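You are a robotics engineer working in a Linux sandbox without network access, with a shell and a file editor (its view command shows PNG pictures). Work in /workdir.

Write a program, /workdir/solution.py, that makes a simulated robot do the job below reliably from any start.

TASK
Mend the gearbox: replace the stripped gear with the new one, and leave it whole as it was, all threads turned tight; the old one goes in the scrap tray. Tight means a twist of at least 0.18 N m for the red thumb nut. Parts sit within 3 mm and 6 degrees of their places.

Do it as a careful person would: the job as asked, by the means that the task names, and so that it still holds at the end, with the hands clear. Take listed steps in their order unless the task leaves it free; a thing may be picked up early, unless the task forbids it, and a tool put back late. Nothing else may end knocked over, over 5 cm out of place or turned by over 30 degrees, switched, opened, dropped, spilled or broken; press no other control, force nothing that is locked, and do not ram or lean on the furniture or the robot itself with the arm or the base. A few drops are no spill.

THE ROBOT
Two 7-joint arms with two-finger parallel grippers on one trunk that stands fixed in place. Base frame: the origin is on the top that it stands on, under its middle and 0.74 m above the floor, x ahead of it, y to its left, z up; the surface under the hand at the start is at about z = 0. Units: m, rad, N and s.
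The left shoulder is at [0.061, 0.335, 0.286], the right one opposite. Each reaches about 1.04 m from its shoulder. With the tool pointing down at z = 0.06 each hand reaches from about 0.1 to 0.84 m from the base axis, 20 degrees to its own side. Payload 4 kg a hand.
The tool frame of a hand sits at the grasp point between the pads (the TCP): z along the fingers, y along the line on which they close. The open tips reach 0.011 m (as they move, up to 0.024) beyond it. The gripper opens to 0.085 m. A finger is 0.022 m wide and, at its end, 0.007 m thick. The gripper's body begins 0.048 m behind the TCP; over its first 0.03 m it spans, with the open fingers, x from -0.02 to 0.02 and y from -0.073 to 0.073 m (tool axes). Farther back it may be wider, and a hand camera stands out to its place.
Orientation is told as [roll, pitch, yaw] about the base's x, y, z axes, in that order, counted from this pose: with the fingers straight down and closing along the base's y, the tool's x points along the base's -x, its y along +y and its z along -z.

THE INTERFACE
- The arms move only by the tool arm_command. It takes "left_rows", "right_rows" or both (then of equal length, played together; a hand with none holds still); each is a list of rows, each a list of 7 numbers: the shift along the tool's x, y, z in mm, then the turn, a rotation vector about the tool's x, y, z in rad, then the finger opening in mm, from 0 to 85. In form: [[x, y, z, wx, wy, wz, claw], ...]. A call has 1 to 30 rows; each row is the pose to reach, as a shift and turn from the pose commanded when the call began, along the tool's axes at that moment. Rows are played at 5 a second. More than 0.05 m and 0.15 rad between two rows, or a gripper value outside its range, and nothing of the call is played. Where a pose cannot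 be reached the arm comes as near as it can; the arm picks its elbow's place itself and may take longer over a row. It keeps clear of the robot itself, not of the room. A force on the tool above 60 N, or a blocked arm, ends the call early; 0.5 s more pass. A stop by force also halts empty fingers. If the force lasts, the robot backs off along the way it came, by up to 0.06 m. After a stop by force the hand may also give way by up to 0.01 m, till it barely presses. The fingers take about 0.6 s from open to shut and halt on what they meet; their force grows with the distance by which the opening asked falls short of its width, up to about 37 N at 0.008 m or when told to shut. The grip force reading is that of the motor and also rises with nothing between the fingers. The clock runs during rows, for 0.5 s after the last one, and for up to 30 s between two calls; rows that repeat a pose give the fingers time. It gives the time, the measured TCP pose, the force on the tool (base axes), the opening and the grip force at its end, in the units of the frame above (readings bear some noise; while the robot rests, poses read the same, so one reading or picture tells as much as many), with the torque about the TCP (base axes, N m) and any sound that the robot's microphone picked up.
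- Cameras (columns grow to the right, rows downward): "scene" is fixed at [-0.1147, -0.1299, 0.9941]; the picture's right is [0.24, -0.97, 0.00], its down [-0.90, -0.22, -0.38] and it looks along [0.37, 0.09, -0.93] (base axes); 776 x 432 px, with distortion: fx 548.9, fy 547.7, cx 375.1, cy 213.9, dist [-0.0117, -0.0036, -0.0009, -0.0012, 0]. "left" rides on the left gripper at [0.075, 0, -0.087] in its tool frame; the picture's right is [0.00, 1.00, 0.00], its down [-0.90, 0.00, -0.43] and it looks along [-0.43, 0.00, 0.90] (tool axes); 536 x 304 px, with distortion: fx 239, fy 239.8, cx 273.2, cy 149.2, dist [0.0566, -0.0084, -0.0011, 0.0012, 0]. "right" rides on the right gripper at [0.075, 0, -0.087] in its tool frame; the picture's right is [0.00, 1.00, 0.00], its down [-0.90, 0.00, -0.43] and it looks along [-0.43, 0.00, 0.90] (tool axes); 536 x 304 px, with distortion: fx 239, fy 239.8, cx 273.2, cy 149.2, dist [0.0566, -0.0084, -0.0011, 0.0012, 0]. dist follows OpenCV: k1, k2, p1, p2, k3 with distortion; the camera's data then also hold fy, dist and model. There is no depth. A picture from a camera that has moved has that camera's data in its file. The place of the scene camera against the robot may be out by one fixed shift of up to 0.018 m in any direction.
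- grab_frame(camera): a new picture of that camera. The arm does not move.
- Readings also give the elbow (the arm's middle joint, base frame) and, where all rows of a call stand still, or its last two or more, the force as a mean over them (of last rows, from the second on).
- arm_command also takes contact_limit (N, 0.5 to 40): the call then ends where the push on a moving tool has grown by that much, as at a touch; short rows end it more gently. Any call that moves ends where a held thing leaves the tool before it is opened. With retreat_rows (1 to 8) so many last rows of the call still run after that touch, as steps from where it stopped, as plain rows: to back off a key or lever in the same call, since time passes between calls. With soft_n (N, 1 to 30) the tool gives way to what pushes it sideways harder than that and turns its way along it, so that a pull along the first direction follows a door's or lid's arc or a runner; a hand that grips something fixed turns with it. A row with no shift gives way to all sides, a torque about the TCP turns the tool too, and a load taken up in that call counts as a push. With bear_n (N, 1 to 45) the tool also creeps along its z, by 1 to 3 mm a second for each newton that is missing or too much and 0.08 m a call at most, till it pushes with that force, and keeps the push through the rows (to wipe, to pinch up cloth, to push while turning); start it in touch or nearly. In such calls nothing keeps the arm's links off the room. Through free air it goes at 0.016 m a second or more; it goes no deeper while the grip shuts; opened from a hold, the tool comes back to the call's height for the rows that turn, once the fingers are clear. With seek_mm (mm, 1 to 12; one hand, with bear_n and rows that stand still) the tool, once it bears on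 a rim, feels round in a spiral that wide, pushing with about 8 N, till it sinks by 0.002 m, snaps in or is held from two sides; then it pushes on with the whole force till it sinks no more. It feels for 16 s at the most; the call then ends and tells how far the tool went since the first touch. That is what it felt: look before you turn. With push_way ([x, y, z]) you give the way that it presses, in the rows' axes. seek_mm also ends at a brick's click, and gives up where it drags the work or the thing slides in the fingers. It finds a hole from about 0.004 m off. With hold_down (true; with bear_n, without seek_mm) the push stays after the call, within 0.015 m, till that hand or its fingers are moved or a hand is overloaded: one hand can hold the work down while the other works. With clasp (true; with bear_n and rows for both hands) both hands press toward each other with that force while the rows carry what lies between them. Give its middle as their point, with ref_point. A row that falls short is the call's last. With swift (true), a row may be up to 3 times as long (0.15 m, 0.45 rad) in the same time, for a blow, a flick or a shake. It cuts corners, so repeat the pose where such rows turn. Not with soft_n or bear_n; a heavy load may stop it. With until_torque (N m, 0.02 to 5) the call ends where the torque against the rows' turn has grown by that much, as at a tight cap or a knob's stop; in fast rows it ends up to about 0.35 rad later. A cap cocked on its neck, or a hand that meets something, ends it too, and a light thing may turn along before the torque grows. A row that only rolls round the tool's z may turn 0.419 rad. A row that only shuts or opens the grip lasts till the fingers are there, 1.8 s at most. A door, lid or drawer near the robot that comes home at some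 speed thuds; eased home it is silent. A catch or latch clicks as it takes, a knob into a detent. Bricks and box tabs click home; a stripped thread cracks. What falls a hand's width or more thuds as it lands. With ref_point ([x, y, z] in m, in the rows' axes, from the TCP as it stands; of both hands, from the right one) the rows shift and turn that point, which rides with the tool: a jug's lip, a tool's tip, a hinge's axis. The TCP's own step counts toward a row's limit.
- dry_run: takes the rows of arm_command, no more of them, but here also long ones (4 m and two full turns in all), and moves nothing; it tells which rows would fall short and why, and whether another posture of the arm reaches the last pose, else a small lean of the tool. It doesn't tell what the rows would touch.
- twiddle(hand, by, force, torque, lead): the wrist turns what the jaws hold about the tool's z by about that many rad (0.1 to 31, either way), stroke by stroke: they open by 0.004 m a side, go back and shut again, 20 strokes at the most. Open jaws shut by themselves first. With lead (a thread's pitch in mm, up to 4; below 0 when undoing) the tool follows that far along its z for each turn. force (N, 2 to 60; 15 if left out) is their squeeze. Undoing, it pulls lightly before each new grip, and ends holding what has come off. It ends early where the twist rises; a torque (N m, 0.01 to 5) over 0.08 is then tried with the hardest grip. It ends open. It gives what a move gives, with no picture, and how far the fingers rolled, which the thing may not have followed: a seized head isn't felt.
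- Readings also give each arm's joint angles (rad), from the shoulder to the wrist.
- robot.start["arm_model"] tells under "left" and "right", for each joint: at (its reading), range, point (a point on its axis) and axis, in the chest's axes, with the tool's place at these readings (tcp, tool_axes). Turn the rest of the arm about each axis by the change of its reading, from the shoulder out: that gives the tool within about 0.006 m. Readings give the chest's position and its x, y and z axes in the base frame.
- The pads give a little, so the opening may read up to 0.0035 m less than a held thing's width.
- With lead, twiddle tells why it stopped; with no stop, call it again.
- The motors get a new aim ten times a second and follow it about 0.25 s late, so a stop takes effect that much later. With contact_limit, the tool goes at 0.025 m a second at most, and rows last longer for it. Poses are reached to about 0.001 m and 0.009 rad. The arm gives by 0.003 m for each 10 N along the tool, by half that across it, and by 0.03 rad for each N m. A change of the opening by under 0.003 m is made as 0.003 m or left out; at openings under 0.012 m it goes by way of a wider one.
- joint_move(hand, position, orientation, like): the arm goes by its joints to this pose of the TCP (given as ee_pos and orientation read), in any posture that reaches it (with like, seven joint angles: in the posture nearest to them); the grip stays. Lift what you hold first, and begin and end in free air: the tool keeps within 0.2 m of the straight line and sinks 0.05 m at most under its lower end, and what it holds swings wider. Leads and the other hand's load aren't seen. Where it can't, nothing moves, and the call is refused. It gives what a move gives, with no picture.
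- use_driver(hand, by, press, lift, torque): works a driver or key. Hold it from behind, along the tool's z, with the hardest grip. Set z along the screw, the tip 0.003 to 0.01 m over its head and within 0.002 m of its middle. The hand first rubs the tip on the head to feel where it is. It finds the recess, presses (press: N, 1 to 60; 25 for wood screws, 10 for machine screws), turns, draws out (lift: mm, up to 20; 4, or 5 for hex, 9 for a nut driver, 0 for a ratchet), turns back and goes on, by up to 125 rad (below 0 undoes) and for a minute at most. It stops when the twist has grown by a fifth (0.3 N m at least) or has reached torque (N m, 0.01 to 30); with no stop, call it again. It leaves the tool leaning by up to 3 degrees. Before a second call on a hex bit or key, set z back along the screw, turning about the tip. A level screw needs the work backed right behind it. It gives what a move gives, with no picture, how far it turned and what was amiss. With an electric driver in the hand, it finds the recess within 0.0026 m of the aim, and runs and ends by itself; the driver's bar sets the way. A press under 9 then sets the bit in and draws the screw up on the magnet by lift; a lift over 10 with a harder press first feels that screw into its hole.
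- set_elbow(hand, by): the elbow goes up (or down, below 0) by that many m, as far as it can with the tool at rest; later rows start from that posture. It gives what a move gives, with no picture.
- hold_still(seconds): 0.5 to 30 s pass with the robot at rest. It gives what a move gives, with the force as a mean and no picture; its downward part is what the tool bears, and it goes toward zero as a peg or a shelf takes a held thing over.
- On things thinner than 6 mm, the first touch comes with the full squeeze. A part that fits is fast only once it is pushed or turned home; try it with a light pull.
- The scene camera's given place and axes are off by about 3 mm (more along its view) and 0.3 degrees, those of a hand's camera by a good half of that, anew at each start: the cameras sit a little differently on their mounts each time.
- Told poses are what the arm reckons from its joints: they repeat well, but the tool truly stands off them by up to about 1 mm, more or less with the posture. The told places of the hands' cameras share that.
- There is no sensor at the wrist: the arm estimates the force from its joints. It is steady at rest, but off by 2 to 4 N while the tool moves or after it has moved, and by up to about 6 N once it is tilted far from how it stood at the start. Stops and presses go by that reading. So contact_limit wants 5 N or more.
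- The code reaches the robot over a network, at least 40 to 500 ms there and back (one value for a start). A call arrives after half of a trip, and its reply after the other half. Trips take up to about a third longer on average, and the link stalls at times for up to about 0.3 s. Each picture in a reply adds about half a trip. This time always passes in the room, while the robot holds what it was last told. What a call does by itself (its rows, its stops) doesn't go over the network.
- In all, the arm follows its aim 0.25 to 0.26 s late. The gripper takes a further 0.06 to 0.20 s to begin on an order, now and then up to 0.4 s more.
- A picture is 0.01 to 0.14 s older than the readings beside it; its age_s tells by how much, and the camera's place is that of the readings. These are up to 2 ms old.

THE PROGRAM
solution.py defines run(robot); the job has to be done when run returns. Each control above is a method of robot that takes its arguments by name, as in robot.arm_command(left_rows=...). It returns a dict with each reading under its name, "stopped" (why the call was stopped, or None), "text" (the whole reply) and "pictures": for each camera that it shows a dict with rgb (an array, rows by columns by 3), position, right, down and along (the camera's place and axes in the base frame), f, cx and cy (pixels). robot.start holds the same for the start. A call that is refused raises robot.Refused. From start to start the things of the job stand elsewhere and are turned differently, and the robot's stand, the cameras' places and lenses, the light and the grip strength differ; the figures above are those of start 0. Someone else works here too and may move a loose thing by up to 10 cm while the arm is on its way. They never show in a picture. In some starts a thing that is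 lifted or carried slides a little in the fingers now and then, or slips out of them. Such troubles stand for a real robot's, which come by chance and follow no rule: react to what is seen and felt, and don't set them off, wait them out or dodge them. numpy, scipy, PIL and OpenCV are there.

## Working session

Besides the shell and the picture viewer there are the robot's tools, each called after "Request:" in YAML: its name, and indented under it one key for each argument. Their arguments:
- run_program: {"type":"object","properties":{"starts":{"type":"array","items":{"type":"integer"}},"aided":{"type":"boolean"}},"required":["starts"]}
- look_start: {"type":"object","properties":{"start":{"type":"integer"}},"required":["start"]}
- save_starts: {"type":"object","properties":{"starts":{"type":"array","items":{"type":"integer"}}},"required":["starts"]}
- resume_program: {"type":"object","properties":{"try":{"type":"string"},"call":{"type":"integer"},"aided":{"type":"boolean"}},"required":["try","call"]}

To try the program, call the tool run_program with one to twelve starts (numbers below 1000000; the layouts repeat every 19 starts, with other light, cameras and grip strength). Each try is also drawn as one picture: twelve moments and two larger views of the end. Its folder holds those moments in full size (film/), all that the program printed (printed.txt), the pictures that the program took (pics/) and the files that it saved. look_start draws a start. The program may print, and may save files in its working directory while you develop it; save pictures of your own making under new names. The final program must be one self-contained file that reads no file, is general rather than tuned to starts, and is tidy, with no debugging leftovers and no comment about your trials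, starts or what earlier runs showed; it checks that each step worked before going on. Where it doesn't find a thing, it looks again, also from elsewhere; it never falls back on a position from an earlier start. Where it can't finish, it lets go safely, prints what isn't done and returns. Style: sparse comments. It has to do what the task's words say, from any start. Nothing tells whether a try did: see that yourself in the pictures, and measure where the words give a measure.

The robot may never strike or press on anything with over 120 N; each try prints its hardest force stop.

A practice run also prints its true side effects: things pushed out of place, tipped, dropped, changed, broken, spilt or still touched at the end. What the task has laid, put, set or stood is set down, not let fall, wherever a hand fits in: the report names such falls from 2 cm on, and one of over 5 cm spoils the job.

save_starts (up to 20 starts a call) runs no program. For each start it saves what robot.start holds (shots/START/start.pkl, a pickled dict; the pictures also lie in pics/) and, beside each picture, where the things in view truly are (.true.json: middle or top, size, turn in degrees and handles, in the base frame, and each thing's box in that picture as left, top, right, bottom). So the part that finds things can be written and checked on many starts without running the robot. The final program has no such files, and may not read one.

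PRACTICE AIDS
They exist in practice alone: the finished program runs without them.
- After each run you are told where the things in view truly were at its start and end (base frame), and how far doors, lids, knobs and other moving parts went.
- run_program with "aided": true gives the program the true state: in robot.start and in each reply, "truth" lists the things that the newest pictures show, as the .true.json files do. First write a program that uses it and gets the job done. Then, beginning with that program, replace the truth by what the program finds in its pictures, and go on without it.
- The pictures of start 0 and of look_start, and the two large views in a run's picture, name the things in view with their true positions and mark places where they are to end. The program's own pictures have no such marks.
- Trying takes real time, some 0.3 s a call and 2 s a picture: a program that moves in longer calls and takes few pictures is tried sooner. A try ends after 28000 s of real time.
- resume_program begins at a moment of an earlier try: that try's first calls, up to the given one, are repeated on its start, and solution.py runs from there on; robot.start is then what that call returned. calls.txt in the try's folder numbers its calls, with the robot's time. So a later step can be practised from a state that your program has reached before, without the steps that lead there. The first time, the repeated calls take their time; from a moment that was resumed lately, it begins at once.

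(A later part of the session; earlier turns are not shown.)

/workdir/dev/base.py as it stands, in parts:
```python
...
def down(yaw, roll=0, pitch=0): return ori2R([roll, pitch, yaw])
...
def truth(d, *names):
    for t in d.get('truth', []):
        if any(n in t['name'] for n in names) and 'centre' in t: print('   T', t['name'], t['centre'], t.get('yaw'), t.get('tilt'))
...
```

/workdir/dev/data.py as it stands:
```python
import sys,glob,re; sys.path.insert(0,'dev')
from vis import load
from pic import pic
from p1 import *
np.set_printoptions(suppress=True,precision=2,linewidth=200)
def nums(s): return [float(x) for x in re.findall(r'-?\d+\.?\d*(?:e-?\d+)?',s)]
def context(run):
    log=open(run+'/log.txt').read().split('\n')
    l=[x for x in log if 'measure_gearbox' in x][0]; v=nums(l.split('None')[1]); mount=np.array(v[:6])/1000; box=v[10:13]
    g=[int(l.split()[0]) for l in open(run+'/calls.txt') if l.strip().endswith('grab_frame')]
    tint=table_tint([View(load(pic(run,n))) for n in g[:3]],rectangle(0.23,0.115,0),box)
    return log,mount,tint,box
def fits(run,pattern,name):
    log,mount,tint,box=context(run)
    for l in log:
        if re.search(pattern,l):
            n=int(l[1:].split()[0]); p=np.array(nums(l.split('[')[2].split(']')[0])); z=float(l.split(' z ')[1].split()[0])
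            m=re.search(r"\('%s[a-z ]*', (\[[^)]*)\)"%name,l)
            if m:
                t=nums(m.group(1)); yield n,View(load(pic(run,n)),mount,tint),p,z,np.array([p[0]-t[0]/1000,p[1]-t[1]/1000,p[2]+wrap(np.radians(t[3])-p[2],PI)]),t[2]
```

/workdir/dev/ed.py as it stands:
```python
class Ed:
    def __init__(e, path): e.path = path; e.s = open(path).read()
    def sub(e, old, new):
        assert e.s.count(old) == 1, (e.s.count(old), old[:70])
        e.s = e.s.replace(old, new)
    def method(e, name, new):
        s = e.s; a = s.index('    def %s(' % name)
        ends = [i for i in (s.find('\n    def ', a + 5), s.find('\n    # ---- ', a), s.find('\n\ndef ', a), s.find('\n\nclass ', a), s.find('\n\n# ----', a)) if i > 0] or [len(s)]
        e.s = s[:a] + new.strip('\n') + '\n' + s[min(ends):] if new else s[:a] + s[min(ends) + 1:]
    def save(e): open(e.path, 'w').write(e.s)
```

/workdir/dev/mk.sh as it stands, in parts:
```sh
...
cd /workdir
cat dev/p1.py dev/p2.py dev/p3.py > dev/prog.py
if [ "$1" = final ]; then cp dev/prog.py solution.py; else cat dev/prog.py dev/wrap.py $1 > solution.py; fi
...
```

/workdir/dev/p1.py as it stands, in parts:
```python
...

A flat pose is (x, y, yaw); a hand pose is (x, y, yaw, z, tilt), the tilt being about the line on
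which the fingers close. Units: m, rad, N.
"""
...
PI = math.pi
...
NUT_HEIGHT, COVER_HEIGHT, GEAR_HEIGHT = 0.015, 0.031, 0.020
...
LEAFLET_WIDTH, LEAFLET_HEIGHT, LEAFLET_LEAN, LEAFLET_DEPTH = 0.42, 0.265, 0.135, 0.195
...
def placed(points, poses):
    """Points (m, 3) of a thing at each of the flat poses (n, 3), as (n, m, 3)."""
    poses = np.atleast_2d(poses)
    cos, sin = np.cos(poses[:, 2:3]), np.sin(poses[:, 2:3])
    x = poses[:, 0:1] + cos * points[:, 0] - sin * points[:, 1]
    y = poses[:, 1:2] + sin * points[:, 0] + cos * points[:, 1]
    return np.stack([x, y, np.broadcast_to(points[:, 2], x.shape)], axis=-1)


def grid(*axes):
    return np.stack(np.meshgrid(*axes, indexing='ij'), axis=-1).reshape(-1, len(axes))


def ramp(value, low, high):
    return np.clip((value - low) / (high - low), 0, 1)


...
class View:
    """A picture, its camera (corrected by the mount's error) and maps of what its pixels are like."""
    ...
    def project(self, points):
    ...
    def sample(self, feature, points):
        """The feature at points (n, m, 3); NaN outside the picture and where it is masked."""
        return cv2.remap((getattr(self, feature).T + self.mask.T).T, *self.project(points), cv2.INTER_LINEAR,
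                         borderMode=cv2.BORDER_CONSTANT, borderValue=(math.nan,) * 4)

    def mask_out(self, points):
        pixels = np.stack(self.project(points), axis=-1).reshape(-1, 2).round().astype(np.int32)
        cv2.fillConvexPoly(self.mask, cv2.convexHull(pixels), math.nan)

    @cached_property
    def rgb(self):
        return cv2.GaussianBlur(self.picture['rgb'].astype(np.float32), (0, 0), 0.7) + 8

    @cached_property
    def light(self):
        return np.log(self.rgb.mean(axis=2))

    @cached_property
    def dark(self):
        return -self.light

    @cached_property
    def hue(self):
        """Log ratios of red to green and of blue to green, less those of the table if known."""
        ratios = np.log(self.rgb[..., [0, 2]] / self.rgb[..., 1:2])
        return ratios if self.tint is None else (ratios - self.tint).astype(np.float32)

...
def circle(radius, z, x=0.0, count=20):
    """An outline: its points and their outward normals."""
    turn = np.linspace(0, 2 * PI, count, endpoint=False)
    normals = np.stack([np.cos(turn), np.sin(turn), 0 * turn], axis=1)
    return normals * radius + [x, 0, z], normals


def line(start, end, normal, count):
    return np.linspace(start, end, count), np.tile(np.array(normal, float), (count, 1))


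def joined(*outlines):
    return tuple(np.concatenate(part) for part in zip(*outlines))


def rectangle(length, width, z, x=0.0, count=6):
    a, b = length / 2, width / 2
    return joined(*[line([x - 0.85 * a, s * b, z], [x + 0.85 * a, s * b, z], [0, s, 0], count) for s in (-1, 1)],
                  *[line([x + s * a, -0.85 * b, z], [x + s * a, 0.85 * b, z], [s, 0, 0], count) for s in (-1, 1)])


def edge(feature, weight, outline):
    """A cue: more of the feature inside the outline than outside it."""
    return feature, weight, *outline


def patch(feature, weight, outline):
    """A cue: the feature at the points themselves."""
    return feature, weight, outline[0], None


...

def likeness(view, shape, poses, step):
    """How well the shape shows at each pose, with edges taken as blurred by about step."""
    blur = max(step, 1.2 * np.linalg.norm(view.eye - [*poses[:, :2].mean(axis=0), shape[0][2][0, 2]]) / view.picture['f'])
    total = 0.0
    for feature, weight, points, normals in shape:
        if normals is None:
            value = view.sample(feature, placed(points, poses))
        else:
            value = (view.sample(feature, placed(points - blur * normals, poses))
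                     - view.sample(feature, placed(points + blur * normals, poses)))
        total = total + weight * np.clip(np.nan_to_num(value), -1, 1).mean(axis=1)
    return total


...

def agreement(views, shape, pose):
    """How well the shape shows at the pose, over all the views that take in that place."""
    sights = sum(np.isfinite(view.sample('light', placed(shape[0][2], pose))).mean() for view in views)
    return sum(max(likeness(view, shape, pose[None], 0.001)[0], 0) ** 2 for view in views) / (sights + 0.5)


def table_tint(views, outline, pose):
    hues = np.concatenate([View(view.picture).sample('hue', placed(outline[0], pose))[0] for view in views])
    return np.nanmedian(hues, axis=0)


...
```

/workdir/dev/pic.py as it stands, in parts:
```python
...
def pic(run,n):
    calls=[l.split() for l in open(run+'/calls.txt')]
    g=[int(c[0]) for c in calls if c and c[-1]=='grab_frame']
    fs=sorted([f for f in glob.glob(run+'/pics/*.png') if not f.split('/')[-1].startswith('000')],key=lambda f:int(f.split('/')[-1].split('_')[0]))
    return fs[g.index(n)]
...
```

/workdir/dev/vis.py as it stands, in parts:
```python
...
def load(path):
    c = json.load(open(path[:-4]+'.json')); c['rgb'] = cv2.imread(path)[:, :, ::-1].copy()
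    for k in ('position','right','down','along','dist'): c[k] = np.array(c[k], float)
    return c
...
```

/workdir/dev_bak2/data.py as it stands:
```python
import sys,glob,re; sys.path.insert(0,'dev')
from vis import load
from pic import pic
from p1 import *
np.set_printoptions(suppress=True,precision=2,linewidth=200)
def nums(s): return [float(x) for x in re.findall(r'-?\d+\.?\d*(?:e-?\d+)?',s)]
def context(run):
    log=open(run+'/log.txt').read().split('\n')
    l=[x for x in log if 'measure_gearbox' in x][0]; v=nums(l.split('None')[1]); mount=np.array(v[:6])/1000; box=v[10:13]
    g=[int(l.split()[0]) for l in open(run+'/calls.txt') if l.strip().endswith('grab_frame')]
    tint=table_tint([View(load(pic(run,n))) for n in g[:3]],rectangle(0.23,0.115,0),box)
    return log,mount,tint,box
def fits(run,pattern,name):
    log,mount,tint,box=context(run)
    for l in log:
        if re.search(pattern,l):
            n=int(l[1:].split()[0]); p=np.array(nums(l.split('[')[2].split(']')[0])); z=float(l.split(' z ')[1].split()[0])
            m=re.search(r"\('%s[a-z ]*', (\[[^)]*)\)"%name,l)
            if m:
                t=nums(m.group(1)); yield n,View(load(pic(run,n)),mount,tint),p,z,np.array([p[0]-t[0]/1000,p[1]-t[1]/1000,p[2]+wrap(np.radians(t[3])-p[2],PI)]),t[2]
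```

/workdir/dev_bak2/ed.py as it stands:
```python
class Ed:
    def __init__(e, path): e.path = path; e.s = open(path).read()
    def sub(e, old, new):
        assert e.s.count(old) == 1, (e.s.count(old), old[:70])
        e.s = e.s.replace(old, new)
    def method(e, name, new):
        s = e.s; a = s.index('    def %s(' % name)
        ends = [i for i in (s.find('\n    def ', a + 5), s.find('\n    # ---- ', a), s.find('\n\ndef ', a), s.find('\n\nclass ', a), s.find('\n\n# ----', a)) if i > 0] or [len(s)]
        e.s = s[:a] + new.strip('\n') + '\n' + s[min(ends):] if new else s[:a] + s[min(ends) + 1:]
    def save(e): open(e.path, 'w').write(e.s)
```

View /workdir/pics/t.png

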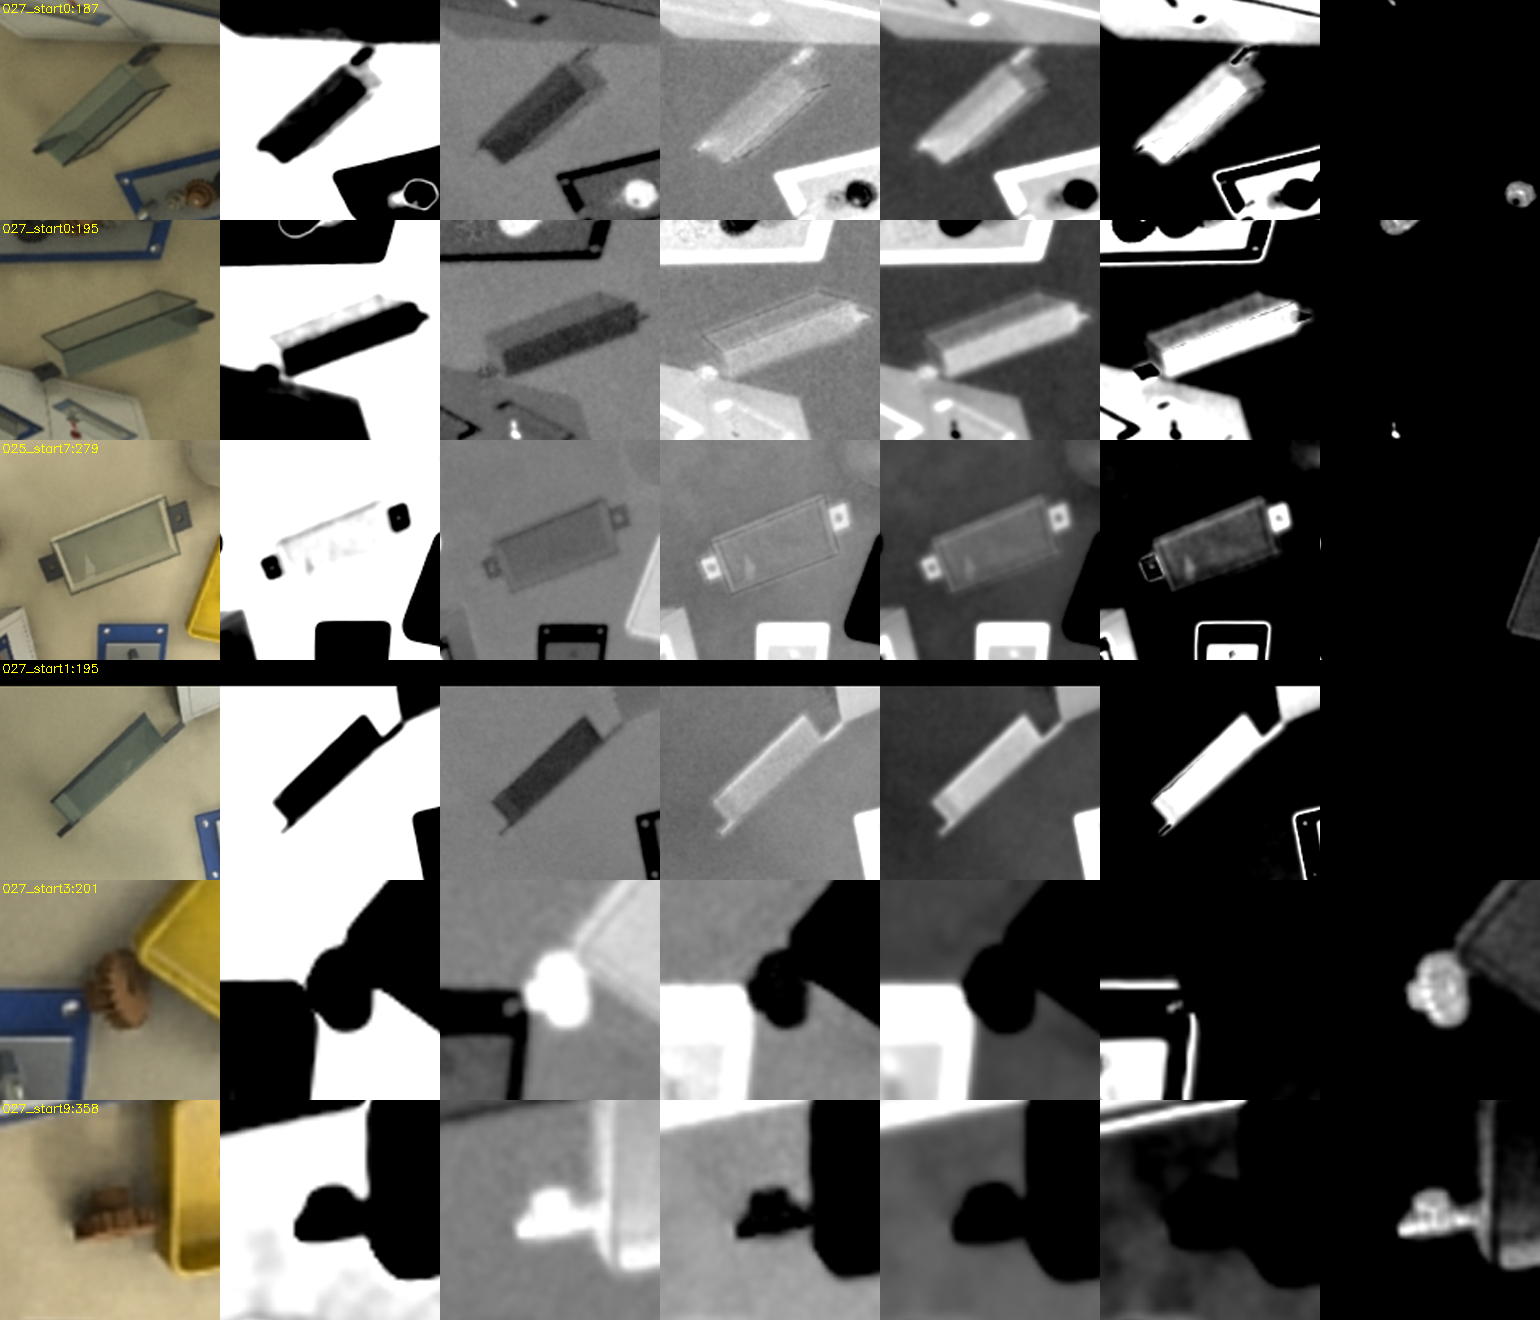

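```bash
cd /workdir && cat > dev/e13.py <<'EOF'
from ed import Ed
e = Ed('dev/p1.py')
e.sub('''A flat pose is (x, y, yaw); a hand pose is (x, y, yaw, z, tilt), the tilt being about the line on
which the fingers close. Units: m, rad, N.''', '''A flat pose is (x, y, yaw); a hand pose is (x, y, yaw, z, tilt), the tilt being about the line on
which the fingers close; a free pose is a part's middle and a rotation vector. Units: m, rad, N.''')
e.sub('''    """Points (m, 3) of a thing at each of the flat poses (n, 3), as (n, m, 3)."""
    poses = np.atleast_2d(poses)
    cos, sin = np.cos(poses[:, 2:3]), np.sin(poses[:, 2:3])
    x = poses[:, 0:1] + cos * points[:, 0] - sin * points[:, 1]
    y = poses[:, 1:2] + sin * points[:, 0] + cos * points[:, 1]
    return np.stack([x, y, np.broadcast_to(points[:, 2], x.shape)], axis=-1)
''', '''    """Points (m, 3) of a thing at each of n flat poses, as (n, m, 3)."""
    poses = np.atleast_2d(poses)
    cos, sin = np.cos(poses[:, 2:3]), np.sin(poses[:, 2:3])
    x = poses[:, 0:1] + cos * points[..., 0] - sin * points[..., 1]
    y = poses[:, 1:2] + sin * points[..., 0] + cos * points[..., 1]
    return np.stack([x, y, np.broadcast_to(points[..., 2], x.shape)], axis=-1)


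def posed(points, poses):
    """Points (m, 3) of a thing at each of n free poses, as (n, m, 3)."""
    poses = np.atleast_2d(poses)
    turned = Rotation.from_rotvec(poses[:, 3:]).as_matrix().reshape(-1, 3) @ points.T
    return turned.reshape(len(poses), 3, -1).transpose(0, 2, 1) + poses[:, None, :3]


def tilted(points, tilt):
    cos, sin = np.cos(tilt), np.sin(tilt)
    x, y, z = np.moveaxis(points, -1, 0)
    return np.stack(np.broadcast_arrays(cos * x + sin * z, y, cos * z - sin * x), axis=-1)
''')
e.sub('''    @cached_property
    def yellow(self):''', '''    @cached_property
    def green(self):
        return ramp(-cv2.GaussianBlur(self.hue[..., 0], (0, 0), 1.0), 0.0, 0.07) * (1 - ramp(self.cool, 0.3, 0.45))

    @cached_property
    def yellow(self):''')
e.sub('''def likeness(view, shape, poses, step):''', '''def rim(outline, rise):
    """The outline as an edge of a solid, its normals leaning up or down."""
    return outline[0], (outline[1] + [0, 0, rise]) / math.sqrt(2)


def wheel_form(feature, radius, face):
    """A nut or gear about its middle, as it shows in any attitude: a disc with its flat face at z = face, and a hub."""
    side = math.copysign(1, face)
    rims = joined(rim(circle(radius, face, count=16), side), rim(circle(radius, -0.002, count=16), -side),
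                  rim(circle(0.0072, -face, count=12), -side))
    inside = joined(circle(0.7 * radius, face / 2, count=8), circle(0.005, -face / 2, count=4))
    bores = joined(circle(0.003, face, count=8), circle(0.003, -face, count=8))
    return [edge(feature, 1.6, rims), patch(feature, 0.3, inside), edge('dark', 0.8, bores)]


def cover_form():
    """The cover about its middle, as it shows in any attitude."""
    top = COVER_HEIGHT / 2
    plate, mouth = rim(rectangle(0.116, 0.055, top, count=5), 1), rim(rectangle(0.116, 0.055, -top, count=5), -1)
    ears = joined(*[line([s * 0.079, -0.009, top], [s * 0.079, 0.009, top], [s, 0, 0], 4) for s in (-1, 1)],
                  *[line([s * 0.062, t * 0.013, top], [s * 0.076, t * 0.013, top], [0, t, 0], 3)
                    for s in (-1, 1) for t in (-1, 1)])
    underneath = ears[0] - [0, 0, 0.003], ears[1]
    return [edge('green', 1.0, joined(plate, mouth)), edge('dark', 1.4, joined(rim(ears, 1), rim(underneath, -1))),
            edge('dark', 0.8, mouth), patch('green', 0.2, line([-0.05, 0, top], [0.05, 0, top], [0, 0, 0], 6))]


def likeness(view, shape, poses, step, put=placed):''')
e.sub("value = view.sample(feature, placed(points, poses))", "value = view.sample(feature, put(points, poses))")
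e.sub('''(view.sample(feature, placed(points - blur * normals, poses))
                     - view.sample(feature, placed(points + blur * normals, poses)))''', '''(view.sample(feature, put(points - blur * normals, poses))
                     - view.sample(feature, put(points + blur * normals, poses)))''')
a = e.s.index('def agreement('); b = e.s.index('def table_tint(')
e.s = e.s[:a] + '''def hunt(views, form, leans, middle, span, settle):
    """Seeks a part in any attitude, by random guesses that climb while the worse ones are dropped.

    settle brings free poses to rest and tells which are possible. Gives the free pose and its score.
    """
    def scored(poses):
        poses, possible = settle(poses)
        sights = sum(np.isfinite(view.sample('light', poses[:, None, :3]))[:, 0] for view in views)
        squares = sum(np.maximum(likeness(view, form, poses, step, posed), 0) ** 2 for view in views)
        return poses, possible * np.sqrt(squares / (sights + 0.5))

    def guesses(count):
        turns = Rotation.from_euler('ZX', np.column_stack([random.uniform(0, 2 * PI, count), random.choice(leans, count)]))
        return np.column_stack([middle[:2] + random.uniform(-1, 1, (count, 2)) * span,
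                                random.uniform(0, 0.07, count), turns.as_rotvec()])

    random = np.random.default_rng(0)
    lever = np.linalg.norm(form[0][2], axis=1).max()
    step = 0.002 + lever / 10
    poses, scores = joined(*[scored(guesses(4000)) for _ in range(12 if np.max(span) > 0.1 else 3)])
    for count in np.geomspace(400, 2, 18).astype(int):
        tries = 3000 // count
        poses = np.repeat(poses[np.argsort(-scores)[:count]], tries, axis=0)
        nudges = step * random.normal(size=poses.shape) * random.uniform(0, 1.3, (len(poses), 1))
        nudges[::tries] = 0
        turns = Rotation.from_rotvec(nudges[:, 3:] * 1.5 / lever) * Rotation.from_rotvec(poses[:, 3:])
        poses, scores = scored(np.column_stack([poses[:, :3] + nudges[:, :3], turns.as_rotvec()]))
        best = scores.reshape(count, tries).argmax(axis=1) + tries * np.arange(count)
        poses, scores, step = poses[best], scores[best], 0.89 * step
    return poses[np.argmax(scores)], scores.max()


''' + e.s[b:]
e.save()
EOF
python3 dev/e13.py && cat > dev/t11.py <<'EOF'
from data import *
import time
FORM={'cover':(cover_form(),(0,PI/2,PI)),'nut':(wheel_form('red',0.0128,0.0075),(0,0.75,PI/2,PI)),'old':(wheel_form('brown',0.0168,-0.01),(0,PI/2,2.27,PI)),'new':(wheel_form('pale',0.0165,-0.01),(0,PI/2,2.27,PI))}
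def test(run,a,b,kind,truth,span=None):
    run='runs/'+run; log,mount,tint,box=context(run)
    g=[int(l.split()[0]) for l in open(run+'/calls.txt') if l.strip().endswith('grab_frame')]
    views=[View(load(pic(run,k)),mount,tint) for k in g if a<=k<=b and 'scene' not in pic(run,k)]
    foot=[nums(l.split('[')[2].split(']')[0]) for l in log if 'fit table' in l][0]
    face = grid(np.linspace(0, 1, 20), np.linspace(-0.5, 0.5, 20))[:, [0, 1, 0]]
    for v in views:
        if v.eye[2]>0.35: v.mask_out(placed(face * [LEAFLET_LEAN, LEAFLET_WIDTH, LEAFLET_HEIGHT], foot))
    form,leans=FORM[kind]; solid=np.concatenate([c[2] for c in form]); lever=np.linalg.norm(solid,axis=1).max()
    def settle(poses):
        low=posed(solid,poses)[...,2].min(axis=1)
        top=np.where((abs(poses[:,0]-box[0])<0.04+lever)&(abs(poses[:,1]-box[1])<0.1+lever),0.05,0)
        poses[:,2]+=np.clip(low,0,top)-low
        return poses,np.ones(len(poses),bool)
    t=time.time()
    p,s=hunt(views,form,leans,np.array([0.19,-0.04] if span is None else truth[:2]),(0.26,0.37) if span is None else span,settle)
    R=Rotation.from_rotvec(p[3:]).as_matrix()
    print(run,len(views),'views',kind,'err',(p[:3]-truth[:3])*1000,'lean %.0f (%s) long az %.0f axis az %.0f'%(np.degrees(np.arccos(R[2,2])),truth[3],np.degrees(np.arctan2(R[1,0],R[0,0])),np.degrees(np.arctan2(R[1,2],R[0,2]))),'score %.2f'%s,'%.1fs'%(time.time()-t))
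    tiles=[]
    for v in views[:6]:
        P=p[:3]; u,w=v.project(P); r=1.5*lever*v.picture['f']/max((P-v.eye)@v.axes[2],0.05)
        M=np.array([[r/110,0,u-r],[0,r/110,w-r]],np.float32)
        t=cv2.warpAffine(v.picture['rgb'][...,::-1].copy(),M,(220,220),flags=cv2.INTER_CUBIC|cv2.WARP_INVERSE_MAP)
        for x,y in zip(*v.project(posed(solid,p)[0])): cv2.circle(t,(int((x-u+r)*110/r),int((y-w+r)*110/r)),1,(0,255,255),-1)
        tiles.append(t)
    while len(tiles)<6: tiles.append(tiles[0]*0)
    return np.hstack(tiles)
if __name__=='__main__':
    rows=[test('027_start0',179,184,'cover',[0.293,0.015,0.028,90]),test('027_start1',185,190,'cover',[0.296,0.079,0.028,90]),test('025_start7',274,279,'cover',[0.17,-0.23,0.016,180]),
      test('027_start10',184,189,'cover',[0.19,-0.095,0.028,0]),test('027_start3',196,202,'old',[0.094,-0.147,0.015,127]),test('027_start2',285,295,'nut',[0.284,0.312,0.013,90],0.03)]
    cv2.imwrite('pics/t.png',np.vstack(rows))
EOF
python3 dev/t11.py
```

```text
runs/027_start0 3 views cover err [-0.1   1.36  0.02] lean 90 (90) long az 113 axis az 23 score 0.71 5.2s
runs/027_start1 3 views cover err [1.32 0.2  2.25] lean 91 (90) long az -66 axis az -156 score 0.95 3.7s
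runs/025_start7 3 views cover err [-3.47 -3.7   1.72] lean 178 (180) long az -159 axis az -177 score 0.77 4.9s
runs/027_start10 3 views cover err [-4.44  0.02 25.83] lean 166 (0) long az 90 axis az 6 score 0.85 4.6s
runs/027_start3 3 views old err [ 0.37 -0.69 -1.68] lean 121 (127) long az 164 axis az 27 score 0.84 3.3s
runs/027_start2 4 views nut err [ 0.27  0.71 -0.27] lean 76 (90) long az 53 axis az 146 score 0.99 2.7s
```

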